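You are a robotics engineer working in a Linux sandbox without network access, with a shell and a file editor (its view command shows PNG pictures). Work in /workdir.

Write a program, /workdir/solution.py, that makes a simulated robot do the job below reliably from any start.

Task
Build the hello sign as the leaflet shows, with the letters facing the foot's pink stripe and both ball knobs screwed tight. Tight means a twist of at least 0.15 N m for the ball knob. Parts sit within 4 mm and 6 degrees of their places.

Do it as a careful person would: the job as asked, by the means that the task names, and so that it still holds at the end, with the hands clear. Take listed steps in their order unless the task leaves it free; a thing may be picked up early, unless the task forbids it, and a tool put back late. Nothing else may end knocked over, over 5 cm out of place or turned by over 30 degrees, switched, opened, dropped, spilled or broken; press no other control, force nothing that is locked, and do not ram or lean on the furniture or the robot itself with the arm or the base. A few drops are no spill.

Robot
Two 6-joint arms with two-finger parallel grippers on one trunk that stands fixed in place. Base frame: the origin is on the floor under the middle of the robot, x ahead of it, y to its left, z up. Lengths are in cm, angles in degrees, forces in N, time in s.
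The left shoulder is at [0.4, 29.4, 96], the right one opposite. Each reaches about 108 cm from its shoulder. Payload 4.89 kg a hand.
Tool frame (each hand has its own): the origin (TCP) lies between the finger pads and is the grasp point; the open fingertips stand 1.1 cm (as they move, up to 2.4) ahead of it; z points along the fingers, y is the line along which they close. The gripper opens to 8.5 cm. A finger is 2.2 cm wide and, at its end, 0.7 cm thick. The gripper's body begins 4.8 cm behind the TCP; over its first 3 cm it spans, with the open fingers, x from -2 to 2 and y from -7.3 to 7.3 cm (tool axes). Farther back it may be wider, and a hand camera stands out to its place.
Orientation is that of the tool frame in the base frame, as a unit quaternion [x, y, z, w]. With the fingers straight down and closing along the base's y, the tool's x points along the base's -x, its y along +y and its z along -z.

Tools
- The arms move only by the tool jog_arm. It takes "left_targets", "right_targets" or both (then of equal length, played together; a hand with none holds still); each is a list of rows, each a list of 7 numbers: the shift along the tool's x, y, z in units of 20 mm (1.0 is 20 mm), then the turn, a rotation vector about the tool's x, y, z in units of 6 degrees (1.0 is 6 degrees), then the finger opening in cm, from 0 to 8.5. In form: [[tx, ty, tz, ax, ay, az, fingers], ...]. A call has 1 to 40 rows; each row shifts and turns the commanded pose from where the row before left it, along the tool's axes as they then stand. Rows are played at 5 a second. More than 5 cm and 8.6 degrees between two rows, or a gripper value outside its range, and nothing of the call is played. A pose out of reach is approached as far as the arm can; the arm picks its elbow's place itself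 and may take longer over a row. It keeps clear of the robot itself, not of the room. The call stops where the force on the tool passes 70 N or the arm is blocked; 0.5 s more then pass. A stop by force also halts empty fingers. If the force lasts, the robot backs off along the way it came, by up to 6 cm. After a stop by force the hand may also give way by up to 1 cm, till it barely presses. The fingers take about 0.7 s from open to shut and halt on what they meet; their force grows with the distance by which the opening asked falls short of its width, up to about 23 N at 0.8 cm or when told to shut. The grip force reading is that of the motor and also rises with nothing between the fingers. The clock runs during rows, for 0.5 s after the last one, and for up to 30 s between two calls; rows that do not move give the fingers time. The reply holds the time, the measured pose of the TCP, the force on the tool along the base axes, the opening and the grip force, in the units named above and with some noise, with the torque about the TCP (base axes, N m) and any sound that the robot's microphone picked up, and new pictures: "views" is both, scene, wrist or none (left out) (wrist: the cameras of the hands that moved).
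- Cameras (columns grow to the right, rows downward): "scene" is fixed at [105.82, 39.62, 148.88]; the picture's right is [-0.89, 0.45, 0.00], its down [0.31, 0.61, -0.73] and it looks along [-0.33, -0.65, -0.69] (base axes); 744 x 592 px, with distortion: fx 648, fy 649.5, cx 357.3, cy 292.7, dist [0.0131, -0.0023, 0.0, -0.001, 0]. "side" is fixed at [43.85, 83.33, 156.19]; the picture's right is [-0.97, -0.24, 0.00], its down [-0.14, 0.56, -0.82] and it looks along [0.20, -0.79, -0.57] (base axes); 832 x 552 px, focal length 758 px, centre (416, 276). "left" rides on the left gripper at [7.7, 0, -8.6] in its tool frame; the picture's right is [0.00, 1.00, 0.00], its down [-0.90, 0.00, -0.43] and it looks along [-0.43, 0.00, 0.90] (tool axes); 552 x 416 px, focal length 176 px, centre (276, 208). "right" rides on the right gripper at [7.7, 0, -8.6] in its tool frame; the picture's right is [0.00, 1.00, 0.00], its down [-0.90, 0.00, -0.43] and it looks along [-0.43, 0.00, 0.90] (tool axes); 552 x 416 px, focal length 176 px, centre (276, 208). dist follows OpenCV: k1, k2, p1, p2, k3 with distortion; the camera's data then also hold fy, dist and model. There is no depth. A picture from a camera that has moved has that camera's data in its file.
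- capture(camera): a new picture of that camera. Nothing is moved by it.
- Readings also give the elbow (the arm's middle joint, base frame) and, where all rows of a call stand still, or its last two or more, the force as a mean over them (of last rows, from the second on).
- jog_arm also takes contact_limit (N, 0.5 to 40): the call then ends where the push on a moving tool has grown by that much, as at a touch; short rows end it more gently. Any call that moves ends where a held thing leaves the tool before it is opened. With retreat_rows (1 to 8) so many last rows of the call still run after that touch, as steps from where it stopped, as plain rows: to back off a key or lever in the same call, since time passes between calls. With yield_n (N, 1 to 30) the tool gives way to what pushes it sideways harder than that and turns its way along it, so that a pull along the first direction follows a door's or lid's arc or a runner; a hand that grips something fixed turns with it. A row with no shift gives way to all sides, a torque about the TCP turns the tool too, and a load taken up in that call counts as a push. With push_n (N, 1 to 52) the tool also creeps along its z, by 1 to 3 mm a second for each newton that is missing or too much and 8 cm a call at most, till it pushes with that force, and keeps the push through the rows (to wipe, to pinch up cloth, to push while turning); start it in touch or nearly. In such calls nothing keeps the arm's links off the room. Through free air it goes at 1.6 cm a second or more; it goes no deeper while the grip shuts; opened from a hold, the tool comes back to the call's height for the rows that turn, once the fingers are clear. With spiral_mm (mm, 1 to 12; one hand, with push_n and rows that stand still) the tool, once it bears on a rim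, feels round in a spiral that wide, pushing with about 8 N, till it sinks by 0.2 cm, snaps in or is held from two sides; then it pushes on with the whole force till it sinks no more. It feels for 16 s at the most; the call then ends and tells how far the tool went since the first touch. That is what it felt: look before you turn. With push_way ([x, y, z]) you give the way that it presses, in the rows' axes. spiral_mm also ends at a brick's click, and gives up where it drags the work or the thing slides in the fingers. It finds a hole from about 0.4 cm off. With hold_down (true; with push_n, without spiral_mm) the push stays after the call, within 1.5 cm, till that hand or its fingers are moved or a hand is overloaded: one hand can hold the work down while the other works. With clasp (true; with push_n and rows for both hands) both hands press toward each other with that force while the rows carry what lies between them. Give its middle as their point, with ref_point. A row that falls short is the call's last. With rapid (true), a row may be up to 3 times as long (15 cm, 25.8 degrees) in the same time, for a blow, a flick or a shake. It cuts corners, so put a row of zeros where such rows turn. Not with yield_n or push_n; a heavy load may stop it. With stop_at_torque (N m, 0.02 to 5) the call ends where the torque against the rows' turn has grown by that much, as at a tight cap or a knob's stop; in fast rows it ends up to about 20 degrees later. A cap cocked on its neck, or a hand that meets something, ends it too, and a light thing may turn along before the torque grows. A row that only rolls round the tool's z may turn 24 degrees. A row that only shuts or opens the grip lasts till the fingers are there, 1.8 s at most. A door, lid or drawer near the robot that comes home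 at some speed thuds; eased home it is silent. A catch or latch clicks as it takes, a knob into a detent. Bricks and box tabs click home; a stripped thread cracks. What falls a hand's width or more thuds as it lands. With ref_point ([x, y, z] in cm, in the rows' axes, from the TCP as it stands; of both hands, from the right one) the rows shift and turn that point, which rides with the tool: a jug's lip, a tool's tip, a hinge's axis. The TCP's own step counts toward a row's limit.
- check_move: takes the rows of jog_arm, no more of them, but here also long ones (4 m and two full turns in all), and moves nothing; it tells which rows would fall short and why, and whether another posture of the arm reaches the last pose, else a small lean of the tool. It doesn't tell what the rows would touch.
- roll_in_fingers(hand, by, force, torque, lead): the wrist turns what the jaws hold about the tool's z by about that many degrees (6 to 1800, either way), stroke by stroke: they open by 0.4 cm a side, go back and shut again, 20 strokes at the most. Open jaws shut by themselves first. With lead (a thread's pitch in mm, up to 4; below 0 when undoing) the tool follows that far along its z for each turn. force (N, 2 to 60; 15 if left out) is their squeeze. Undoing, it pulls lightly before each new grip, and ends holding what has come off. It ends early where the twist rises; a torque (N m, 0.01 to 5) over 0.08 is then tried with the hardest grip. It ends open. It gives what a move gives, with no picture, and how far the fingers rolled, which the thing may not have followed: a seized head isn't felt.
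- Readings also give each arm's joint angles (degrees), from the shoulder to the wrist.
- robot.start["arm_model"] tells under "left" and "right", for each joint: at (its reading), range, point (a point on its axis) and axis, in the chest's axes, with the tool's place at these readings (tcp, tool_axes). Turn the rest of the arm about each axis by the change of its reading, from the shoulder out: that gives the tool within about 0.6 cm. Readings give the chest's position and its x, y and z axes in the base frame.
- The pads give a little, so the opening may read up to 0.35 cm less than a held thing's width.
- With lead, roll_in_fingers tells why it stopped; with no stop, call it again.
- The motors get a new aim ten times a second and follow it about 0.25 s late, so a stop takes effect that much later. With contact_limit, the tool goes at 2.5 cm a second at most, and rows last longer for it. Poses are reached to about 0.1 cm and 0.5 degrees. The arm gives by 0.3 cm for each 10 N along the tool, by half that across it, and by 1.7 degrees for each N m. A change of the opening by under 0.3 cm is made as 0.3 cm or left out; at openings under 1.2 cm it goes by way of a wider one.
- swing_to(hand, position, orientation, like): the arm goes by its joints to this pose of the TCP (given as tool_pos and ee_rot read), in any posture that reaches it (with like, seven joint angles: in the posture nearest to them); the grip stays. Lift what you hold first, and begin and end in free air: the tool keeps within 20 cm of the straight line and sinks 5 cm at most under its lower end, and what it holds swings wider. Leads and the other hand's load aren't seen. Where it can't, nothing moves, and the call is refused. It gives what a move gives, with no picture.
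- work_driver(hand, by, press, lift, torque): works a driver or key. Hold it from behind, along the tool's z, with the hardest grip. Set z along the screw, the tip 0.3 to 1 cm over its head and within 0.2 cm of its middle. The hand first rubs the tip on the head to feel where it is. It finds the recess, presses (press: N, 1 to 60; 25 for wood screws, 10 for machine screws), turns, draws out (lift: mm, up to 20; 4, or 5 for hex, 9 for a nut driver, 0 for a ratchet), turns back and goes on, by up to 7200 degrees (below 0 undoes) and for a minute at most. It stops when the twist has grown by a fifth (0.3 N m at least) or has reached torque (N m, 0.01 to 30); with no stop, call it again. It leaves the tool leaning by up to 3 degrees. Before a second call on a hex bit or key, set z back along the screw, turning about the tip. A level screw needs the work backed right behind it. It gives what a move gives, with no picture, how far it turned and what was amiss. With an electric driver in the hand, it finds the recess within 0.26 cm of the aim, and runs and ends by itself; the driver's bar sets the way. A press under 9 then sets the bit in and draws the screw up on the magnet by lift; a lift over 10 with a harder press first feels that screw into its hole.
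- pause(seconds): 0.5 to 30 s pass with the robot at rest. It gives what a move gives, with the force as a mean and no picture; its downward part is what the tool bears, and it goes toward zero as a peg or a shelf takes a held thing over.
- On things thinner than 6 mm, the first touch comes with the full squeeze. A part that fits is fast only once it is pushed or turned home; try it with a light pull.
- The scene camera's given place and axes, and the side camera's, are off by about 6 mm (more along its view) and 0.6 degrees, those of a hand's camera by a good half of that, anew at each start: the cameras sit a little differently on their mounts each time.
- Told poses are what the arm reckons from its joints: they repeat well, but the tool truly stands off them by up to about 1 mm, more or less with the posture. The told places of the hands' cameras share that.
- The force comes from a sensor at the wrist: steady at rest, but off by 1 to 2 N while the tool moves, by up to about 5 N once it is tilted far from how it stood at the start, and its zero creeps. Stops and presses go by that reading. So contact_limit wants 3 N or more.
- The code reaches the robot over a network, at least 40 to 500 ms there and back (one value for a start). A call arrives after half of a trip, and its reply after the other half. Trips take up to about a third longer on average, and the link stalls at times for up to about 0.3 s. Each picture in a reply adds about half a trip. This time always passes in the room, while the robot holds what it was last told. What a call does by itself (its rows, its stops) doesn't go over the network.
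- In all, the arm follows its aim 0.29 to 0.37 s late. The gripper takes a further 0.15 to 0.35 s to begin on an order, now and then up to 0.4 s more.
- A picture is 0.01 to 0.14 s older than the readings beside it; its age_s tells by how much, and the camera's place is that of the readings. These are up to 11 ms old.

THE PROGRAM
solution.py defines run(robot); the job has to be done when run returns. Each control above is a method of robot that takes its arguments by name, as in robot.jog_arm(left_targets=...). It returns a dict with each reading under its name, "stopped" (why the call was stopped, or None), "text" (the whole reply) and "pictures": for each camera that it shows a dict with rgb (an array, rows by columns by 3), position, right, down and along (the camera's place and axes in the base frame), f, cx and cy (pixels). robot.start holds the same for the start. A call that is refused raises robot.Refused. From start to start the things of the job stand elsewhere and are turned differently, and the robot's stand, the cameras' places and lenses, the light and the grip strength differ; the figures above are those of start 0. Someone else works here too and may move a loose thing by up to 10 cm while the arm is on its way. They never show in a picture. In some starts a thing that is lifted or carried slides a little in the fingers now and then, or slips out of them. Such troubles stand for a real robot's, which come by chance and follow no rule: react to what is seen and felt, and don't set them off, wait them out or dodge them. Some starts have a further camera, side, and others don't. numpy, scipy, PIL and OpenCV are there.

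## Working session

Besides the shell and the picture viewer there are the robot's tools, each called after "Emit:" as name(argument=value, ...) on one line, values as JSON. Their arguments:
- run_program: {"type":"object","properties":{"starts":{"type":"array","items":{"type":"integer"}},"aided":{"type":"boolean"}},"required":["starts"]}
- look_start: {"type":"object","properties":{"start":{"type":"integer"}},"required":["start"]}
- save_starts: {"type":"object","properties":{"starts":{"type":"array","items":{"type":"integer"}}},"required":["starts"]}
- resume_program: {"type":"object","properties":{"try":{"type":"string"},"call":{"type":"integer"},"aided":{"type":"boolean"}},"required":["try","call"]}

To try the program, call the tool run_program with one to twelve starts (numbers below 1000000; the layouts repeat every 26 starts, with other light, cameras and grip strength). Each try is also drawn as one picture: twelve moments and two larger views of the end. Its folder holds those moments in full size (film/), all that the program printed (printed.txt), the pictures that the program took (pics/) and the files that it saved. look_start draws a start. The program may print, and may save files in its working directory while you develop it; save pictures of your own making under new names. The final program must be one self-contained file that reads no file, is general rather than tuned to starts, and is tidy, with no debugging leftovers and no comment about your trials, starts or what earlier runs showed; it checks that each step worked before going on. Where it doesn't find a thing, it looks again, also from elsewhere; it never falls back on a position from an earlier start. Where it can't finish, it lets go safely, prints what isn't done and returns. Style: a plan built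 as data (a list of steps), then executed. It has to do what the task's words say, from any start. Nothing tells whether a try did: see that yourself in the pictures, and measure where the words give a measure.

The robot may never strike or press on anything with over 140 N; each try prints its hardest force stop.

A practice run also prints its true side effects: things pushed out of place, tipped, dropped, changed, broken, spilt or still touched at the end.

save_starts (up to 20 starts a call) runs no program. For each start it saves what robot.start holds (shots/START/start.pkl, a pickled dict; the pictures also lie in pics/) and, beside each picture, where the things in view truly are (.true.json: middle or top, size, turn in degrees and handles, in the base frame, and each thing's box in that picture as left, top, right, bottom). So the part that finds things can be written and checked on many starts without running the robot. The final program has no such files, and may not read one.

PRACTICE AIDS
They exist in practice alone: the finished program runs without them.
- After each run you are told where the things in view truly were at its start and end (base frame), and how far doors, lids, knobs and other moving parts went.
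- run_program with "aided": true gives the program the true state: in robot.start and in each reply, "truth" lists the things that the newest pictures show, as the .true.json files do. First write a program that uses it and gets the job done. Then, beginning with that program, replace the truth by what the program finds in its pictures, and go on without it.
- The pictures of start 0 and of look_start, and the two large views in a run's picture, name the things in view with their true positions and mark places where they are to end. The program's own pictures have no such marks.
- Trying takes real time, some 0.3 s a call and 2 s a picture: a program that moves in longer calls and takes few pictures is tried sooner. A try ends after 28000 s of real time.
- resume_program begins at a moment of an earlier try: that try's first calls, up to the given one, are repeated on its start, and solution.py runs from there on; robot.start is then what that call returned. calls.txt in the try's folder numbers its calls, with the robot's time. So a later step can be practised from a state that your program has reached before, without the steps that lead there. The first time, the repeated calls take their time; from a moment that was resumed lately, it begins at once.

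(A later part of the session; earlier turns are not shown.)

```bash
cd /workdir && cat dev/f_see.py
```

```text
# ---------------------------------------------------------------- seeing

HUE_TABLE = np.array(list(HUES.values()), np.float32)
SHADE_TABLE = np.array(list(SHADES.values()), np.float32)
TINTS = np.array([turn(Z, direction)[:2, 0] * (least > 0) / (1.2 * least + 0.05) for direction, _, least, _ in HUES.values()]
                 + [(0, 0)] * len(SHADES), np.float32)
BRIGHT = COLOURS.index("bright")
ON_TABLE = (2, 2, 1e-4, 1e-3, 1e-3, 15)       # how far a pose may be off: three shifts, three turns
ANY_WAY = (2, 2, 1, 8, 8, 15)
TOPS = (1.0, 3.2, 4.0)                        # of the holder, the block and the foot, on which a part may lie
PLAIN = 14.0                                  # by this much one way of lying has to lead all others


@dataclass(eq=False)
class Thing:
    kind: Kind
    pose: np.ndarray = None
    sure: bool = False      # it need not be examined
    guessed: bool = False   # it could not be seen which way round it is
    handled: bool = False   # it has been in the fingers
    seated: bool = False    # it has been built in

    @property
    def boxes(self):
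        return self.kind.boxes.at(self.pose)

    @property
    def middle(self):
        return carry(self.pose, [self.kind.middle])[0]

    def room(self, others, enough=1.0):
        """How far it is from other boxes, up to `enough`."""
        return clearance(self.boxes.frames[None], self.boxes.halves, others, enough)[0]


@dataclass(eq=False)
class Camera:
    """How far a camera may be off its told pose, and how far it was found to be."""
    spread: tuple
    error: np.ndarray = field(default_factory=lambda: np.zeros(6))


def tone(rgb):
    """Pixel values on a scale on which a change of light is a shift."""
    return np.log((rgb + 10) / (295 - rgb))


def hue(rgb):
    return -np.diff(tone(rgb), axis=-1)


class View:
    """A picture, its camera's geometry, and the robot's parts that stood in it."""

    def __init__(self, picture, camera, robot_boxes):
        self.camera = camera
        self.robot_boxes = robot_boxes.only(robot_boxes.distances(np.array(picture["position"])) > 0.5)
        self.rgb = cv2.GaussianBlur(picture["rgb"].astype(np.float32), (0, 0), 0.5)
        axes = np.stack([picture[name] for name in ("right", "down", "along")], 1)
        self.told = pose(picture["position"], Rotation.from_matrix(axes).as_matrix())
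        self.focal = np.array([picture["f"], picture.get("fy", picture["f"])])
        self.centre = np.array([picture["cx"], picture["cy"]]) - 0.5
        self.distortion = picture.get("dist", np.zeros(5))
        self.table_hue = np.array([0.4, 0.46], np.float32)

    @property
    def frame(self):
        return twisted(self.told, self.camera.error)

    def project(self, points):
        """Pixel places and depths of points, and which of them fall into the picture."""
        local = carry(inverse(self.frame), points)
        depth = local[..., 2]
        x, y = np.moveaxis(local[..., :2] / np.maximum(depth, 1e-3)[..., None], -1, 0)
        k1, k2, p1, p2, k3 = self.distortion
        r = x * x + y * y
        gain = 1 + r * (k1 + r * (k2 + r * k3))
        pixels = self.centre + self.focal * np.stack([x * gain + 2 * p1 * x * y + p2 * (r + 2 * x * x),
                                                      y * gain + 2 * p2 * x * y + p1 * (r + 2 * y * y)], -1)
        inside = (pixels > 3).all(-1) & (pixels < np.array(self.rgb.shape[1::-1]) - 4).all(-1) & (r < 6) & (depth > 2)
        return pixels, depth, inside

    def shows(self, points, blinds):
        """Which points are in the picture with neither the robot nor one of the blinds before them."""
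        shown = self.project(points)[2]
        shown[shown] = ~Boxes.joined([self.robot_boxes, blinds]).hide(self.frame[:3, 3], points[shown])
        return shown

    def colours(self, pixels):
        """The picture's colours at a table of pixel places."""
        return cv2.remap(self.rgb, pixels.astype(np.float32), None, cv2.INTER_LINEAR, borderMode=cv2.BORDER_REPLICATE)

    def balance(self, points, blinds):
        """Takes the table's hue from points of its top."""
        pixels = self.project(points[self.shows(points, blinds)])[0]
        if len(pixels) > 30:
            rgb = self.colours(pixels[None])[0]
            hues, usable = hue(rgb), (rgb[:, 0] > 45) & (rgb[:, 0] < 250)
            for width in (0.25, 0.12, 0.08, 0.08):
                weights = usable * np.exp(-((hues - self.table_hue) ** 2).sum(1) / (2 * width ** 2))
                self.table_hue = np.float32((weights @ hues + self.table_hue) / (weights.sum() + 1))

    def evidence(self, rgb, colours):
        """How much a table of pixels speaks for the colour given for each of its rows."""
        colours = np.broadcast_to(colours, rgb.shape[:1])[:, None]
        direction, spread, least, most = np.moveaxis(HUE_TABLE[np.minimum(colours, len(HUES) - 1)], -1, 0)
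        a, b = np.moveaxis(hue(rgb) - self.table_hue, -1, 0)
        strength, off = np.hypot(a, b), (np.degrees(np.arctan2(b, a)) - direction + 180) % 360 - 180
        own = (np.clip(0.5 + (strength - least) / np.abs(least) * 1.4, 0, 1) * np.clip(0.5 + 2 * (1 - strength / most), 0, 1)
               * np.clip((rgb.max(-1) - 12) / 16, 0, 1) / (1 + np.square(np.square(off / spread))))
        channels = tone(np.dstack([rgb, rgb.min(-1)]))
        return np.where(colours < len(HUES), own, (channels * SHADE_TABLE[np.maximum(colours - len(HUES), 0)]).sum(-1))


class Outline:
    """Samples along what a view should show of a thing's outlines."""

    def __init__(self, thing, view, blinds):
        look, frame = thing.kind.look, view.frame
        eye = carry(inverse(thing.pose), frame[None, :3, 3])[0]
        rim = look.outline(eye)
        rim = rim[view.shows(carry(thing.pose, look.points[rim]), blinds)]
        patches, rays = look.patches[rim], look.points[rim] - eye
        across = np.cross(rays, look.steps[rim])
        inward = np.einsum("ni,ni->n", look.middles[patches] - eye, unit(across))
        outward = unit(across) * -np.sign(inward)[:, None] @ thing.pose[:3, :3].T
        flat = outward @ frame[:3, :2]
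        self.view, self.colours, self.patches = view, look.colours[patches], patches
        self.points = carry(thing.pose, look.points[rim])
        self.pixels, depths, _ = view.project(self.points)
        self.normals = unit(flat)
        self.gains = outward * (view.focal[0] / depths / np.linalg.norm(flat, axis=1))[:, None]
        lengths = np.linalg.norm(across, axis=1) * view.focal[0] / depths / np.linalg.norm(rays, axis=1)
        self.halves = np.abs(inward) * np.linalg.norm(self.gains, axis=1)
        self.weights = np.minimum(lengths / 3, 1) * np.clip(self.halves - 0.6, 0, 1)

    def profiles(self, offsets, moved=0):
        """The colours across each sample, and two measures of its own colour there: an absolute and a relative one."""
        rgb = self.view.colours(self.pixels[:, None] + moved + offsets[..., None] * self.normals[:, None])
        absolute, tints = self.view.evidence(rgb, self.colours), TINTS[self.colours, None]
        return rgb, np.array([absolute, np.where(tints.any(-1), (hue(rgb) * tints).sum(-1), absolute)])

    def matches(self, moved=0):
        """How well each sample parts its patch's colour from another one, from -1 to 1."""
        if not len(self.points):
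            return np.zeros(0)
        depths = np.clip(self.halves, 1, np.maximum(2, 0.25 * np.linalg.norm(self.gains, axis=1)))
        evidence = self.profiles(depths[:, None] * (-1, 1), moved)[1]
        steps = np.clip(evidence[..., 0] - evidence[..., 1], -1, 1).max(0)
        return np.where(self.colours == BRIGHT, np.maximum(steps, -0.5 * steps), steps)     # a top may be in shadow

    def edges(self, reach):
        """How far out from each sample its edge lies in the picture (pixels), and how plain that edge is."""
        stride = max(0.5, reach / 8)
        offsets = stride * np.arange(-int(reach / stride) - 4, int(reach / stride) + 5)
        rgb, evidence = self.profiles(offsets)
        slope = np.linalg.norm(rgb[:, 2:] - rgb[:, :-2], axis=-1)
        spans = np.lib.stride_tricks.sliding_window_view(evidence, 3, -1).mean(-1)
        step = np.clip(spans[..., :-6] - spans[..., 6:], 0, 1).mean(0)
        before, slope, after, offsets = slope[:, 2:-4], slope[:, 3:-3], slope[:, 4:-2], offsets[4:-4]
        contrast = slope / (slope + 0.08 * rgb[:, 4:-4].mean(-1) + 4)
        plain = step * contrast * ((slope >= before) & (slope > after))
        best = np.arange(len(plain)), (plain / (1 + (offsets / reach) ** 2)).argmax(1)
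        bend = np.maximum(2 * slope[best] - before[best] - after[best], 1e-6)
        return offsets[best[1]] + stride * np.clip((after[best] - before[best]) / bend / 2, -0.5, 0.5), plain[best]


def in_radians(spread):
    return np.r_[spread[:3], np.radians(spread[3:])]


def fit(things, views, blinds, spread, reaches=(6, 4, 2.5, 2), axes=None, cameras=()):
    """Moves things, and corrects cameras, till the outlines lie on the views' edges.

    `blinds` gives what may hide a thing. `spread` tells how far each may be off, along `axes` (a pose) if given, else
    along the base's axes at its middle.
    """
    anchors = [pose(thing.middle) if axes is None else axes for thing in things]
    held = [inverse(anchor) @ thing.pose for anchor, thing in zip(anchors, things)]
    state = np.array([np.zeros(6)] * len(things) + [camera.error for camera in cameras])
    stiffness = np.concatenate([in_radians(spread)] * len(things) + [in_radians(c.spread) for c in cameras]) ** -2.0

    def moments(frame, outline):
        gains = outline.gains @ frame[:3, :3]
        return np.hstack([gains, np.cross(carry(inverse(frame), outline.points), gains)])

    for reach in reaches:
        rows, offsets, weights = [np.zeros((0, state.size))], [[]], [[]]
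        for number, thing in enumerate(things):
            before = blinds(thing)
            for outline in (Outline(thing, view, before) for view in views):
                if len(outline.points):
                    slopes = np.zeros((len(outline.points), *state.shape))
                    slopes[:, number] = moments(anchors[number] @ pose(state[number, :3]), outline)
                    if outline.view.camera in cameras:
                        slopes[:, len(things) + cameras.index(outline.view.camera)] = -moments(outline.view.frame, outline)
                    offset, plain = outline.edges(reach)
                    rows.append(slopes.reshape(len(slopes), -1))
                    offsets.append(offset)
                    weights.append(plain * outline.weights)
        rows, offsets, weights = map(np.concatenate, (rows, offsets, weights))
        step = np.zeros(state.size)
        for width in reach * np.array([1, 0.5, 0.3, 0.25]):
            trusted = rows.T * weights / (1 + ((offsets - rows @ step) / width) ** 2) ** 2
            step = np.linalg.solve(trusted @ rows + np.diag(stiffness), trusted @ offsets - stiffness * state.ravel())
        state += step.reshape(state.shape)
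        for thing, anchor, hold, twist in zip(things, anchors, held, state):
            thing.pose = twisted(anchor, twist) @ hold
        for camera, error in zip(cameras, state[len(things):]):
            camera.error = error.copy()


def align(views, things, blinds):
    """Turns the camera of some views, by up to two degrees, so that they best bear out the things' outlines."""
    outlines = [Outline(thing, view, blinds(thing)) for thing in things for view in views]
    span = np.arange(-24.0, 25, 2)
    right, down = max(itertools.product(span, span),
                      key=lambda moved: sum(outline.weights @ outline.matches(moved) for outline in outlines))
    views[0].camera.error = views[0].camera.error + np.r_[0, 0, 0, down, -right, 0] / views[0].focal[0]


def agreement(thing, views, blinds):
    """Per patch, how much of a thing's outlines the views should show, and how much of that they bear out."""
    totals = np.zeros((2, len(thing.kind.look.colours)))
    for view in views:
        outline = Outline(thing, view, blinds)
        np.add.at(totals[0], outline.patches, outline.weights)
        np.add.at(totals[1], outline.patches, outline.weights * outline.matches())
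    return totals


# ---------------------------------------------------------------- finding things

def sample(views, points, colour, blinds):
    """For each view, the evidence for a colour at a table of points; NaN where it does not show them."""
    return np.array([np.where(view.shows(points, blinds), view.evidence(view.colours(view.project(points)[0]), colour),
                              np.nan) for view in views])


def agreed(evidence):
    """What several views make of their samples together."""
    return np.float32(np.nansum(evidence, 0) / (np.isfinite(evidence).sum(0) + 0.7))


def rises(light, least, most):
    """Summed over the views, by how much each row of their samples is brighter just after it than just before."""
    light = np.pad(light, ((0, 0), (2, 2), (0, 0)), constant_values=np.nan)
    rise = np.minimum(light[:, 3:-1], light[:, 4:]) - np.maximum(light[:, :-4], light[:, 1:-3])
    return np.nan_to_num(np.clip(rise, 0, most) - least).sum(0)


def find_table(views):
    """The table's near right corner. Its top is brighter than what lies beyond its front edge and its end."""
    span = np.arange(-130.0, 131)
    light = sample(views, grid(span, span, TABLE_TOP), BRIGHT, NOTHING).astype(np.float32)
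    out, along = np.arange(25.0, 90), np.arange(-110.0, 110)
    lines = []
    for angle in range(-70, 71):
        cells = np.float32(carry(turn(Z, angle), grid(out, along))[..., 1::-1] - span[0])
        turned = np.array([cv2.remap(one, cells, None, cv2.INTER_NEAREST, borderValue=np.nan) for one in light])
        runs = np.cumsum(rises(turned, 0.5, 1.5)[:, ::-1], 1)
        gains = (runs - np.minimum.accumulate(runs, 1))[:, ::-1]
        row = gains.max(1).argmax()
        lines.append((gains.max(), angle, out[row], gains[row]))
    _, angle, front, gains = max(lines)
    edge = shift(z=TABLE_TOP) @ turn(Z, angle) @ shift(x=front)
    for view in views:
        view.balance(carry(edge, grid(np.arange(2.0, 36), along[gains.argmax()] + np.arange(5.0, 70))), NOTHING)
    return Thing(TABLE, to_table_end(edge, along, views, 0.4 * gains))


def to_table_end(edge, ends, views, bonus=0.0):
    """Slides a pose along the table's front edge to where the table ends."""
    points = carry(edge, grid(np.arange(1.0, 45), ends).swapaxes(0, 1))
    rise = sum(rises(sample(views, points, colour, NOTHING), 0.03, 0.5) for colour in (BRIGHT, TABLE.look.colour))
    return edge @ shift(y=ends[(rise.sum(1) + bonus).argmax()])


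def guesses(kind, views, table, blinds, count=3, cell=0.5):
    """Poses in which a kind of thing best covers its colour, as the views agree on it; the likeliest first."""
    xs, ys = np.arange(-3, 60, cell), np.arange(-3, 90, cell)
    span = cell * np.arange(-1, 1.001, 1 / int(np.abs(kind.boxes.corners()).max() / cell + 5))
    span *= len(span) // 2
    beside = np.max([top * (blinds.distances(carry(table, grid(xs, ys, top - 0.1))).min(-1) == 0) for top in TOPS], 0)
    beside = cv2.dilate(beside, np.ones((7, 7)))
    found = []
    for lie, floor in itertools.product(kind.lies, (0 * beside, beside)):
        middle = Thing(kind, lie).middle
        if floor.any() and (kind not in PARTS or kind.boxes.at(lie).corners()[:, 2].min() > 0.3):
            continue
        level = agreed(sample(views, carry(table, grid(xs, ys, floor + middle[2])), kind.look.colour, blinds))
        turned = turn(Z, np.arange(0, 180, 6))
        turned = turned @ shift(-middle[0], -middle[1]) @ lie
        scores = []
        for frame in turned:
            away = kind.boxes.at(frame).distances(grid(span, span, middle[2])).min(-1)
            inside, ring = away < 0.05, (away > 0.4) & (away < 1.4)
            kernel = np.float32(inside / inside.sum() - 0.7 * ring / ring.sum())
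            scores.append(cv2.filter2D(level, -1, kernel, borderType=cv2.BORDER_CONSTANT))
        best, which = np.max(scores, 0) * (floor >= floor.any()), np.argmax(scores, 0)
        for _ in range(count):
            i, j = np.unravel_index(best.argmax(), best.shape)
            found.append((best[i, j], table @ shift(xs[i], ys[j], floor[i, j]) @ turned[which[i, j]]))
            best[np.hypot(xs[:, None] - xs[i], ys - ys[j]) < 3] = -1
    found.sort(key=lambda pair: -pair[0])
    return [frame for score, frame in found if score > max(0.55 * found[0][0], 0.08)]


def merit(thing, views, blinds):
    expected, borne = agreement(thing, views, blinds).sum(1)
    return borne - 0.35 * expected


def likeness(thing, views, blinds):
    """How much of a thing's outlines the views should show, and which share of that they bear out."""
    expected, borne = agreement(thing, views, blinds).sum(1)
    return expected, borne / (expected + 1)


def find_leaflet(views, table):
    """The leaflet on its stand, at the back of the table's end."""
    tries = [Thing(LEAFLET, table @ shift(x, 27)) for x in (36, 39, 42, 45)]
    for leaflet in tries:
        fit([leaflet], views, lambda _: NOTHING, (5, 0.1, 0.002, 0.02, 0.02, 8), (16, 10, 6, 4))
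        ys = np.arange(-36.0, 36.1, 0.5)
        board = np.insert(grid(ys, np.arange(0.5, 20))[..., :2], 0, 0, -1)
        white = sample(views, carry(leaflet.pose @ BOARD, board), LEAFLET.look.colour, NOTHING)
        white = np.nansum(white, (0, 2)) / (np.isfinite(white).sum((0, 2)) + 1)
        window = np.r_[[-1] * 4, [1] * 4, [0.05] * 77, [1] * 4, [-1] * 4]
        leaflet.pose = leaflet.pose @ shift(y=ys[np.convolve(white, window, "valid").argmax() + len(window) // 2])
        fit([leaflet], views, lambda _: NOTHING, ON_TABLE, (8, 5, 3))
    return max(tries, key=lambda leaflet: merit(leaflet, views, NOTHING))


def sharpest(views, thing, blinds, count=6):
    """The views that show most of a thing."""
    return sorted(views, key=lambda view: -Outline(thing, view, blinds).weights.sum())[:count]


def differ(kind, a, b):
    return min(apart(a @ like, b)[1] for like in kind.alike) > 45


def ways(thing, views, blinds):
    """The thing in each turn that has the same outline, with its merit; the likeliest first."""
    twins = [Thing(thing.kind, thing.pose @ twin) for twin in thing.kind.twins]
    return sorted(((merit(twin, views, blinds), twin) for twin in twins), key=lambda way: -way[0])


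def overlaps(thing, others):
    """Whether much of a thing would be inside of others."""
    body = thing.boxes.only([0])
    return (others.distances(body.grown(-0.4 * body.halves).corners()).min(1, initial=1) < 0.05).mean() > 0.2


def tumbled(kind, near, views, blinds):
    """The pose near a place, in any turn, in which a kind of thing best covers its colours as the views agree on them."""
    random, body = np.random.default_rng(3), kind.boxes.at(pose(-kind.middle))
    cell = (np.abs(body.corners()).max() + 5) / 22
    corner = np.r_[near[:2] - 22 * cell, TABLE_TOP]
    cells = corner + cell * np.indices((45, 45, 30)).reshape(3, 45, -1).transpose(1, 2, 0)
    levels = {colour: agreed(sample(views, cells, colour, blinds)).reshape(45, 45, 30) for colour in kind.box_colours}
    inner = carry(body.frames, random.uniform(-1, 1, (len(body.frames), 30, 3)) * body.grown(-0.25).halves[:, None])
    outer = random.uniform(-1, 1, (400, 3)) * (body.halves[0] + 1.3)
    outer = outer[body.distances(outer).min(1) > 0.6][:40]
    shares = [1, 1 if kind in TULIPS else 0.3][:len(inner)]

    def cover(frames, points, colour):
        places = (carry(frames, points) - corner) / cell
        return map_coordinates(levels[colour], np.moveaxis(places, -1, 0), order=1).mean(-1)

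    chances = levels[kind.look.colour].ravel().astype(float) ** 4 + 1e-12
    frames = pose(random.choice(cells.reshape(-1, 3), 15000, p=chances / chances.sum()),
                  Rotation.random(15000, random).as_matrix())
    for spread in np.geomspace(1, 0.1, 8):
        scores = sum(share * cover(frames, *box) for share, *box in zip(shares, inner, kind.box_colours))
        frames = frames[np.argsort(0.7 * cover(frames, outer, kind.look.colour) - scores)[:60]]
        steps = spread * random.normal(0, 1, (2, 20, 60, 3))
        steps = pose(cell * steps[0], Rotation.from_rotvec(0.15 * steps[1].reshape(-1, 3)).as_matrix().reshape(20, 60, 3, 3))
        frames = np.concatenate([frames, *(frames @ steps)])
    return frames[0] @ pose(-kind.middle)


def can_rest(thing, others):
    """Whether a thing is neither sunk into the table or into others, nor afloat."""
    corners = thing.boxes.only([0]).corners()
    lowest = min(Thing(thing.kind, lie).middle[2] for lie in thing.kind.lies)
    return (corners[:, 2].min() > TABLE_TOP - 0.6 and others.grown(-0.4).distances(corners).min() > 0
            and (thing.middle[2] < TABLE_TOP + lowest + 0.6 or thing.room(others) < 0.8))


def settle(kind, frames, views, blinds, spread):
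    """The ways in which a thing may lie near some poses, with their merits; the likeliest first."""
    found = []
    for frame in frames:
        for reaches in ((8, 5, 4), (4, 3, 2)):
            thing = Thing(kind, frame)
            fit([thing], views, lambda _: blinds, spread, reaches)
            ranked = [(score, twin) for score, twin in ways(thing, views, blinds)
                      if spread is ANY_WAY or np.allclose(abs(twin.pose[2]), abs(thing.pose[2]), atol=0.05)]
            frame = ranked[0][1].pose
        found += ranked
    return sorted(found, key=lambda way: -way[0])


def or_leaning(level, views, blinds):
    """The ways in which a part may lean if the views clearly speak for that, else the level ones given."""
    best, thing = level[0]
    kind, (expected, share) = thing.kind, likeness(thing, views, blinds)
    alone = thing.room(blinds) > 0.3 or kind is KNOB or kind in (HEART, *TULIPS) and thing.pose[2, 2] > 0.999
    if kind not in PARTS or alone and share > 0.85:
        return level
    starts = [thing.pose, tumbled(kind, thing.middle, views, blinds)]
    if kind in (POST, RAIL):
        starts += list(starts[1] @ turn(np.eye(3)[kind.boxes.halves[0].argmax()], [45, 90, 135]))
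    leaning = [way for way in settle(kind, starts, views, blinds, ANY_WAY) if can_rest(way[1], blinds)]
    return leaning if leaning and leaning[0][0] > best + (0.2 if alone else 0.05) * (abs(best) + expected / 2) else level


def find(kind, views, table, blinds, hints=(), upright=False):
    """The thing of a kind that the views bear out best, or None; and by how much its turn leads any other.

    An `upright` thing is taken to stand on its head only if that is plain to see.
    """
    def credit(ranked):
        thing = ranked[0][1]
        possible = carry(inverse(table), [thing.middle])[0, 0] > 0 and not overlaps(thing, blinds)
        return possible * likeness(thing, views, blinds)[1]

    frames, level, found = [*hints, *guesses(kind, views, table, blinds)], [], []
    while frames and not (level and credit(level[-1]) > 0.7):
        spot = Thing(kind, frames[0])
        here = np.array([np.linalg.norm((Thing(kind, frame).middle - spot.middle)[:2]) < 2.5 for frame in frames])
        level.append(settle(kind, itertools.compress(frames, here), sharpest(views, spot, blinds), blinds, ON_TABLE))
        frames = list(itertools.compress(frames, ~here))
    for ranked in sorted(level, key=credit, reverse=True)[:4]:
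        found.append(or_leaning(ranked, sharpest(views, ranked[0][1], blinds), blinds))
        if credit(found[-1]) > 0.7:
            break
    ranked = max(found, key=credit, default=None)
    if not ranked or credit(ranked) < 0.25:
        return None, 0
    ranked = [(score - 1.5 * PLAIN * (upright and way.pose[2, 2] < -0.5), way) for score, way in ranked]
    best, thing = max(ranked, key=lambda way: way[0])
    lead = best - max((score for score, other in ranked if differ(kind, thing.pose, other.pose)), default=0)
    return thing, lead * (credit(ranked) > 0.45)
```

```bash
cd /workdir && cat dev/x_log.py && cat t80.py && cat t69.py && cat lib.py && cat mkr.py && cat lg.py
```

```text
# ---------------------------------------------------------------- dev only
import pickle, time, traceback, types
np.set_printoptions(precision=2,suppress=True,linewidth=200)
NAMES={'foot':'sign foot','post':'grooved post','rail':'top rail','knob':'ball knob','heart':'heart topper','tulip block':'tulip block','tile holder':'tile holder'}
D=types.SimpleNamespace(truth=[],n=0,b=None,f=open('log.txt','w'),caps=open('caps.pkl','wb'),t=0)
def log(*a):print(*a,file=D.f,flush=True)
def who(k=3,n=5):return '<'.join(f.name for f in traceback.extract_stack()[-k:-k-n:-1] if not f.name.startswith(('<','w_')))
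def terr(th):
    k=th.kind;n=NAMES.get(k.name,'letter tile' if 'letter' in k.name else 'wooden tulip' if 'tulip' in k.name else None)
    c=[t for t in D.truth if t['name']==n]
    if not c or th.pose is None:return ''
    cs=k.boxes.corners();mid=carry(th.pose,[(cs.min(0)+cs.max(0))/2 if k is not KNOB else (0,0,-.275)])[0]
    t=min(c,key=lambda t:np.linalg.norm(t['centre']-mid));tilt=np.degrees(np.arccos(np.clip(th.pose[2,2],-1,1)))
    return f"err {mid-t['centre']} yaw {(heading(th.pose[:3,0])-t['yaw']+180)%360-180:.0f} tilt {tilt:.0f}/{t['tilt']}"
class Logged:
    def __init__(s,robot):s._r=robot;s.start=robot.start;s.Refused=robot.Refused
    def __getattr__(s,name):
        def w_call(**kw):
            r=getattr(s._r,name)(**kw);D.n+=1;D.t=r.get('t',D.t)
            h='left' if 'left_targets' in kw else 'right' if 'right_targets' in kw else D.b.arm.side
            if name=='capture':
                if 'truth' in r:D.truth=list({(t['name'],tuple(t['centre'])):t for t in (D.truth if D.last=='capture' else [])+r['truth']}.values())
                D.pic=r['pictures'][kw['camera']];log(' ',D.n,'capture',kw['camera'],who(3,4))
            else:log(' ',D.n,name,who(5),len(kw.get(h+'_targets',[])),{k:v for k,v in kw.items() if 'targets' not in k and k!='views'} or '',D.t,r.get(h+'_tool_pos'),r.get(h+'_contact_force'),r.get(h+'_finger_gap'),r.get('stopped') or '',*[l for l in r['text'].split('\n') if 'sound' in l or (name=='roll_in_fingers' and 'roll' in l)])
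            D.last=name;D.text=r['text']
            return r
        return w_call
def wrap(cls,name):
    def deco(f):
        old=getattr(cls,name);setattr(cls,name,lambda *a,**k:f(old,*a,**k))
    return deco
@wrap(Builder,'__init__')
def w_init(old,b,*a):D.b=b;D.last='';old(b,*a)
@wrap(Eyes,'capture')
def w_cap(old,e,name=None):
    v=old(e,name);m=e.mover
    pickle.dump(dict(n=D.n,cam=name or e.arm.side,pic=D.pic,boxes=(v.robot_boxes.frames,v.robot_boxes.halves),error=v.camera.error,hue=v.table_hue,table=e.bench.table.pose,
        things=[(t.kind.name,t.pose,t.seated) for t in e.bench.things],truth=D.truth,tool=e.arm.tool,gap=e.arm.gap,joints=e.arm.joints,held=m.part and (e.bench.things.index(m.part),m.hold),who=who(3,4)),D.caps);D.caps.flush()
    return v
_find=find
def find(kind,views,table,blinds,*a,**k):
    t,lead=_find(kind,views,table,blinds,*a,**k)
    log('FIND',D.n,kind.name,len(views),'lead %.0f'%lead,*(['like %.0f %.2f'%likeness(t,views,blinds),t.middle,terr(t)] if t else ['NONE']))
    return t,lead
@wrap(Eyes,'refit')
def w_refit(old,e,t,views,spread,*a,**k):
    p=t.pose;before=terr(t);r=old(e,t,views,spread,*a,**k)
    log('REFIT',D.n,who(3,2),t.kind.name,r,'like %.0f %.2f'%likeness(t,views,e.bench.blinds(t)),'moved %.2f %.1f'%apart(p,t.pose),'|',before,'->',terr(t));return r
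@wrap(Eyes,'glance')
def w_glance(old,e):
    r=old(e);u=[t.kind.name for t in e.bench.things if not t.sure and t.kind is not LEAFLET]
    if u:log('DOUBT',D.n,u)
    return r
@wrap(Eyes,'survey')
def w_survey(old,e):
    old(e);log('TABLE',e.bench.table.pose[:3,3],heading(e.bench.table.pose[:3,0]),[c.error*[1,1,1,57,57,57] for c in e.cameras.values()])
@wrap(Builder,'carry')
def w_carry(old,b,part,m,src):
    g=part.kind.grasps;sl=lambda P:round(np.degrees(np.arccos(min(1,-(P@g.tools[m.grasp])[2,2]))))
    log('CARRY',D.n,part.kind.name,'last' if m.last else 'host' if m.stance.host else 'table','cost %.1f'%m.cost,'g',m.grasp,g.widths[m.grasp],'slants',sl(m.source),sl(m.target),'wider',m.wider,'to',m.target[:3,3]);old(b,part,m,src)
@wrap(Builder,'do')
def w_do(old,b,step):
    log('STEP',D.n,step.title,'t',D.t,'cpu %.0f'%time.process_time());old(b,step)
    log('DONE',D.n,*[l for l in D.text.split('\n') if 'hardest' in l])
    pickle.dump(dict(table=b.bench.table.pose,things=[(t.kind.name,t.pose,t.sure,t.seated) for t in b.bench.things],errors={k:c.error for k,c in b.eyes.cameras.items()},idle=(b.bench.idle_arm.frames,b.bench.idle_arm.halves),
        todo=[(s.title,b.bench.things.index(b.part_for[s]) if s in b.part_for else None) for s in b.todo[1:]],side=b.arm.side),open(f'state{D.n}.pkl','wb'))
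_print=print
def print(*a,**k):
    _print(*a,**k)
    if 'file' not in k:log('PRINT',D.n,*a)
def final(r):
    r.capture(camera='scene');T=D.truth;f=[t for t in T if t['name']=='sign foot']
    if not f:return
    F=D.b.foot.pose;F=pose((*f[0]['centre'][:2],74))@turn(Z,heading(F[:3,0]));out=[]
    for s in make_plan():
        if s.kind:
            m=re.match(r'err \[(.*)\] yaw (\S+) tilt \S+/(\S+)',terr(Thing(s.kind,F@s.seat)))
            if not m:out.append(s.kind.name+' ?');continue
            e=np.linalg.norm([float(x) for x in m[1].split()]);y=0 if len(s.kind.alike)>2 else (int(m[2])+90)%180-90 if s.kind in(RAIL,HEART,TILE_O,TILE_H) else int(m[2])
            out.append('%s %.2f/%d/%s'%(s.kind.name.replace('letter ','').replace(' tulip',''),e,abs(y),m[3]))
    log('PRINT',D.n,'FINAL',', '.join(out))
import re
_run=run
def run(robot):
    pickle.dump(dict(robot.start),open('start.pkl','wb'))
    r=Logged(robot);_run(r);final(r);log('END',D.n,D.t,'cpu %.0f'%time.process_time())
import glob,re,collections,numpy as np
S=collections.defaultdict(list)
for f in sorted(glob.glob('runs/0*/log.txt')):
    if int(f[5:8])<int(__import__('sys').argv[1]):continue
    for l in open(f):
        m=re.match(r'REFIT (\d+) (sight_held|confirm)\S* (.*) (True|False|None) like (\d+) (\S+) moved (\S+) (\S+) \| err \[([^\]]*)\] yaw (\S+) tilt (\S+) -> err \[([^\]]*)\] yaw \S+ tilt (\S+)',l)
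        if not m:continue
        a,b=(np.array(m[k].split(),float) for k in (9,12));k='tile' if 'letter' in m[3] else m[3].split()[-1]
        if m[4]!='None':S[m[2],k].append(float(m[6]))
        if m[2]=='sight_held' and np.linalg.norm(a)>.6 or float(m[6])<.62 and m[4]!='None':print(f[6:17].replace('start','').strip('/l'),m[1],m[2][:4],m[3][-6:],m[4],m[5],m[6],a,b,m[13])
for k,v in sorted(S.items()):print(k,len(v),np.percentile(v,[0,3,10,50]).round(2))
exec(open('lib.py').read())
# overlays of a held part at sight_held captures: t69.py RUN_startN r n1 n2 ...
run,r=sys.argv[1],float(sys.argv[2]);N=list(map(int,sys.argv[3:]));C={c['n']:c for c in caps('/workdir/runs/'+run)};ims=[]
for n in N:
    cs=[C[n],C[n+1]];V=[view_of(c) for c in cs];c=cs[0];b=Bench(Thing(TABLE,c['table']));b.things=things_of(c);t=b.things[c['held'][0]];t.pose=c['tool']@c['held'][1];bl=b.blinds(t)
    fit([t],V,lambda _:bl,IN_HAND,(10,6,4,2.5,2),c['tool'])
    p=carry(t.pose,[(0,0,t.kind.middle[2]/2-1)])[0]
    for v in V:ims.append(crop_fit(v,t,bl,r,p,480))
sh.save('a',sh.grid(ims,4))
import sh,glob,sys,json,pickle,time
for f in ('a_geom','b_arm','c_kit','d_plan','e_arm','f_see','g_bench','h_eyes','i_build'): exec(compile(open(f'/workdir/dev/{f}.py').read(),f,'exec'))
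np.set_printoptions(precision=2,suppress=True,linewidth=190)
def draw(view,things,blinds,f=2,box=None):
    im=sh.up(np.uint8(255*(view.rgb/255)**.7),f).copy()
    for t in things:
        o=Outline(t,view,blinds(t));m=o.matches()
        for p,w,k in zip(o.pixels,o.weights,m):
            if w>.02:cv2.circle(im,tuple(int(x) for x in ((p+.5)*f-.5)*16),8,(0,255,0) if k>.3 else (255,0,0),-1,cv2.LINE_AA,4)
    if box is not None:
        c=(view.project(box[0][None])[0][0]*f).astype(int);r=box[1]*f;im=cv2.copyMakeBorder(im,2000,2000,2000,2000,0)[2000+c[1]-r:2000+c[1]+r,2000+c[0]-r:2000+c[0]+r]
    return im
def start_views(i):
    st=pickle.load(open(f'/workdir/shots/{i}/start.pkl','rb')) if isinstance(i,int) else i
    rb=Boxes.joined([Linkage(h,st).boxes(np.delete(st[h+'_joint angles'],2),8.5) for h in('left','right')])
    return [View(p,Camera((.4,.4,.5,.4,.4,.4) if c in('left','right') else (.6,.6,1,.6,.6,.6)),rb) for c,p in st['pictures'].items() if c!='side']
def data_views(run):
    S=sh.load(run);st=pickle.load(open(f'/workdir/runs/{run}/start.pkl','rb'));tr={}
    for s in S:
        for t in s['r']['truth']:tr[(t['name'],tuple(t['centre']))]=t
    h=S[1]['cam'];o='left' if h=='right' else 'right';L=Linkage(h,st);q=np.delete(st[o+'_joint angles'],2)
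    idle=Linkage(o,st).boxes([q[0],-30,115,85,90,q[5]],8.5);cams={h:Camera((.4,.4,.5,.4,.4,.4)),'scene':Camera((.6,.6,1,.6,.6,.6))};V=[]
    for s in S:
        p=s['pic']
        if s['cam']==h:T=pose(p['position'],np.stack([p['right'],p['down'],p['along']],1))@inverse(CAMERA_IN_TOOL)
        else:T=L.tool(np.delete(st[h+'_joint angles'],2));T[2,3]=106
        V.append(View(p,cams[s['cam']],Boxes.joined([idle,L.boxes(L.solve(T)[0],8.5)])))
    return V,list(cams.values()),list(tr.values()),st
NAMES={'foot':'sign foot','post':'grooved post','rail':'top rail','knob':'ball knob','heart':'heart topper','tulip block':'tulip block','tile holder':'tile holder'}
def true_pose(t):
    n=t['name'];P=pose(t['centre'])@turn(Z,t['yaw']);tilt=t['tilt']
    return {'sign foot':lambda:P@shift(z=-2),'tulip block':lambda:P@shift(z=-1.6),'tile holder':lambda:P@shift(z=-1.15)@turn(Z,90),
      'grooved post':lambda:P@turn(X,90 if tilt>45 else 0)@shift(z=-12.35),'letter tile':lambda:P@turn(X,-90 if tilt>45 else 0)@shift(y=.1),'top rail':lambda:P,
      'heart topper':lambda:P@shift(z=-2.25),'wooden tulip':lambda:P@shift(z=-t['size'][2]/2),'ball knob':lambda:P@turn(Y,-tilt)@shift(z=.27)}[n]()
def error(th,tr):
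    k=th.kind;n=NAMES.get(k.name,'letter tile' if 'letter' in k.name else 'wooden tulip')
    c=[Thing(k,true_pose(t)) for t in tr if t['name']==n]
    if not c:return None
    b=min(c,key=lambda o:np.linalg.norm(o.middle-th.middle))
    return th.middle-b.middle,min(apart(th.pose@a,b.pose)[1] for a in k.alike)
KINDS={k.name:k for k in (*PARTS,FOOT,BLOCK,HOLDER,LEAFLET)}
def caps(run):
    run=glob.glob(f'/workdir/runs/{run:03d}_*')[0] if isinstance(run,int) else run
    f=open(run+'/caps.pkl','rb');out=[]
    while True:
        try:out.append(pickle.load(f))
        except Exception:return out
def view_of(c,cams=None):
    cam=cams[c['cam']] if cams else Camera((.4,.4,.5,.4,.4,.4),c['error'])
    v=View(c['pic'],cam,Boxes(*c['boxes']));v.table_hue=c['hue'];v.n=c['n'];return v
def things_of(c):return [Thing(KINDS[n],P,True,seated=s) for n,P,s in c['things']]
def crop(view,p,r_cm,size=260,gamma=.75):
    px,d,_=view.project(np.array([p],float));r=r_cm*view.focal[0]/d[0];f=size/2/r
    M=np.array([[f,0,size/2-f*px[0,0]],[0,f,size/2-f*px[0,1]]]);im=cv2.warpAffine(np.uint8(255*(view.rgb/255)**gamma),M,(size,size),flags=cv2.INTER_CUBIC)
    cv2.putText(im,str(getattr(view,'n','')),(2,12),0,.45,(0,255,0),1);return im,M
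def crop_fit(view,thing,blinds,r_cm,p=None,size=260):
    im,M=crop(view,thing.middle if p is None else p,r_cm,size);o=Outline(thing,view,blinds)
    for q,w,k in zip(o.pixels@M[:,:2].T+M[:,2],o.weights,o.matches()):
        if w>.02:cv2.circle(im,tuple(int(x) for x in q),1,(0,255,0) if k>.3 else (255,0,0),-1)
    return im
def sets(which=None):
    for n,(D,T,things) in pickle.load(open('/workdir/v/sets.pkl','rb')).items():
        if which and n not in which:continue
        V=[];cams={}
        for d in D:
            v=View.__new__(View);vars(v).update(d['d']);v.rgb=v.rgb.astype(np.float32);v.robot_boxes=Boxes(*d['rb'])
            v.camera=cams.setdefault(d['scene'],camera_for('scene' if d['scene'] else 'x'));v.camera.error=d['err'];V.append(v)
        b=Bench(Thing(TABLE,T));b.things=[Thing(KINDS[k],P) for k,P in things if k!='leaflet' or 1];b.unknown=NOTHING
        yield n,V,b
import sys,glob,pickle,base64,os
run=glob.glob(f'/workdir/runs/{int(sys.argv[1]):03d}_start{sys.argv[2]}')[0];S=pickle.load(open(f'{run}/state{sys.argv[3]}.pkl','rb'))
st=pickle.load(open(run+'/start.pkl','rb'));S['model']=st['arm_model']
open('dev/x_resume.py','w').write('''
import base64
S=pickle.loads(base64.b64decode(%r))
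KINDS={k.name:k for k in (*PARTS,FOOT,BLOCK,HOLDER,LEAFLET)}
find_table=lambda v:Thing(TABLE,S['table'])
first_views=lambda *a:None
@wrap(Builder,'__init__')
def w_resume(old,b,robot,plan):
    robot.start=dict(robot.start,arm_model=S['model']);old(b,robot,plan);D.n=%s
    b.bench.things=[Thing(KINDS[k],P,s,seated=z) for k,P,s,z in S['things']];b.bench.unknown=NOTHING;b.bench.idle_arm=Boxes(*S['idle'])
    for k,e in S['errors'].items():b.eyes.cameras[k].error=e
    left=list(plan);b.todo=[]
    for title,i in S['todo'][::-1]:
        s=next(s for s in left[::-1] if s.title==title);left.remove(s);b.todo.insert(0,s)
        if i is not None:b.part_for[s]=b.bench.things[i]
'''%(base64.b64encode(pickle.dumps(S)),sys.argv[3]))
os.system('./mkd.sh x_log.py x_resume.py '+' '.join(sys.argv[4:]));print(os.path.basename(run))
import sys,re,glob
def short(l):return re.sub(r' +',' ',l.replace('err [','[').replace('letter ','').replace('Trouble while trying to ','').replace('; the commanded pose is now the measured one','').replace('[ ','[')).strip()[:330 if 'FINAL' in l else 190]
run=sys.argv[1].split('_')
for d in sorted(glob.glob(f'/workdir/runs/{int(run[0]):03d}_start{run[1] if len(run)>1 else "*"}')):
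    L=open(d+'/log.txt').read().split('\n');print('==',d[-14:])
    if len(sys.argv)>2:
        a,b=int(sys.argv[2]),int(sys.argv[3])
        for l in L:
            m=re.search(r'\d+',l)
            if m and a<=int(m.group())<=b and not l.startswith('DONE'):print(short(l.replace('jog_arm ','').replace("'contact_limit'",'cl').split('; the comm')[0].replace('(right hand): the force on the tool changed by as much as was asked','TOUCH')))
        continue
    seq=[]
    for l in L:
        w=l.split()
        if not w or l.startswith('  '):continue
        errs=re.findall(r'err \[([^\]]*)\] yaw (\S+) tilt (\S+)/(\S+)',l);e=max(abs(float(x)) for x in errs[-1][0].split()) if errs else 0
        if w[0]=='CARRY':
            m=re.match(r'CARRY (\d+) (.*) (last|host|table) cost.* g (\d+) ',l);seq.append(f"{m[1]}:{m[2].replace('letter ','').replace(' tulip','')}{dict(last='',host='^',table='~')[m[3]]}")
        elif w[0] in('PRINT','DOUBT') or w[0]=='REFIT' and (' True ' not in l or e>.45) or w[0]=='FIND' and ('NONE' in l or e>1):
            print(short(re.sub(r'\| .* ->','->',l)))
        elif w[0]=='END':print(' '.join(seq));print(l)
```

```bash
cd /workdir && python3 lg.py 46_78; ls runs/046_start78/; grep -n "STEP" runs/046_start78/log.txt
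```

```text
== ns/046_start78
PRINT 52 plug in the right post: stopped in row 4 (right hand): the held thing left the tool.
DOUBT 206 ['E']
REFIT 283 sight_held L True like 89 0.52 moved 0.56 2.2 -> [-0.09 0.07 0.86] yaw 1 tilt 2/13
REFIT 283 sight post True like 66 0.69 moved 0.03 0.9 -> [0.23 -0.46 -0.4 ] yaw 1 tilt 1/4
REFIT 296 sight_held L True like 88 0.54 moved 0.11 0.3 -> [0.01 0.17 0.77] yaw 1 tilt 0/16
REFIT 296 sight post True like 75 0.64 moved 0.00 0.2 -> [0.25 -0.54 -0.4 ] yaw 1 tilt 1/4
REFIT 324 confirm L True like 82 0.43 moved 0.12 0.1 -> [-0.04 0.99 -1.03] yaw 11 tilt 0/11
PRINT 465 screw on the right knob: stopped in row 5 (right hand): the held thing left the tool.
DOUBT 501 ['knob']
PRINT 729 FINAL post 0.12/2/0, post 0.06/1/0, O 0.02/0/0, L 0.08/0/0, L 1.07/17/0, E 0.08/0/1, H 0.08/0/1, rail 0.14/0/0, knob 0.06/0/0, knob 0.04/0/0, heart 0.15/1/0, yellow 0.07/0/0, red 0.11/0/2, purple 0.09/0/0
77:post^ 145:post 163:post~ 177:post 216:O 240:L~ 254:L 275:L 328:E~ 355:E 375:H 396:rail 416:knob~ 436:knob~ 461:knob~ 479:knob~ 509:knob 536:knob~ 555:knob~ 576:knob 603:red~ 622:heart~ 640:heart 661:yellow 682:red 706:purple
END 729 1712.6 cpu 183
calls.txt
caps.pkl
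film
film.png
log.txt
pics
printed.txt
solution.py
start.pkl
state159.pkl
state200.pkl
state235.pkl
state270.pkl
state324.pkl
state370.pkl
state391.pkl
state411.pkl
state50.pkl
state531.pkl
state597.pkl
state656.pkl
state676.pkl
state699.pkl
state726.pkl
state728.pkl
1:STEP 0 find the parts t 0 cpu 1
79:STEP 50 have the foot within reach t 156.5 cpu 91
81:STEP 50 lay out the parts that the sign would cut off t 156.5 cpu 92
83:STEP 50 plug in the right post t 156.5 cpu 98
213:STEP 159 plug in the left post t 365.5 cpu 115
265:STEP 200 slide in the letter O t 434.9 cpu 118
312:STEP 235 slide in the letter L t 499.8 cpu 121
358:STEP 270 slide in the letter L t 559.5 cpu 123
425:STEP 324 slide in the letter E t 641.7 cpu 124
486:STEP 370 slide in the letter H t 744.7 cpu 132
516:STEP 391 put on the top rail t 781.8 cpu 133
545:STEP 411 screw on the right knob t 812.8 cpu 134
695:STEP 531 screw on the left knob t 1202.0 cpu 160
778:STEP 597 plug in the heart t 1477.6 cpu 171
852:STEP 656 plug in the yellow tulip t 1578.8 cpu 179
879:STEP 676 plug in the red tulip t 1614.9 cpu 180
909:STEP 699 plug in the purple tulip t 1652.8 cpu 181
943:STEP 726 draw the hand back t 1704.1 cpu 183
```

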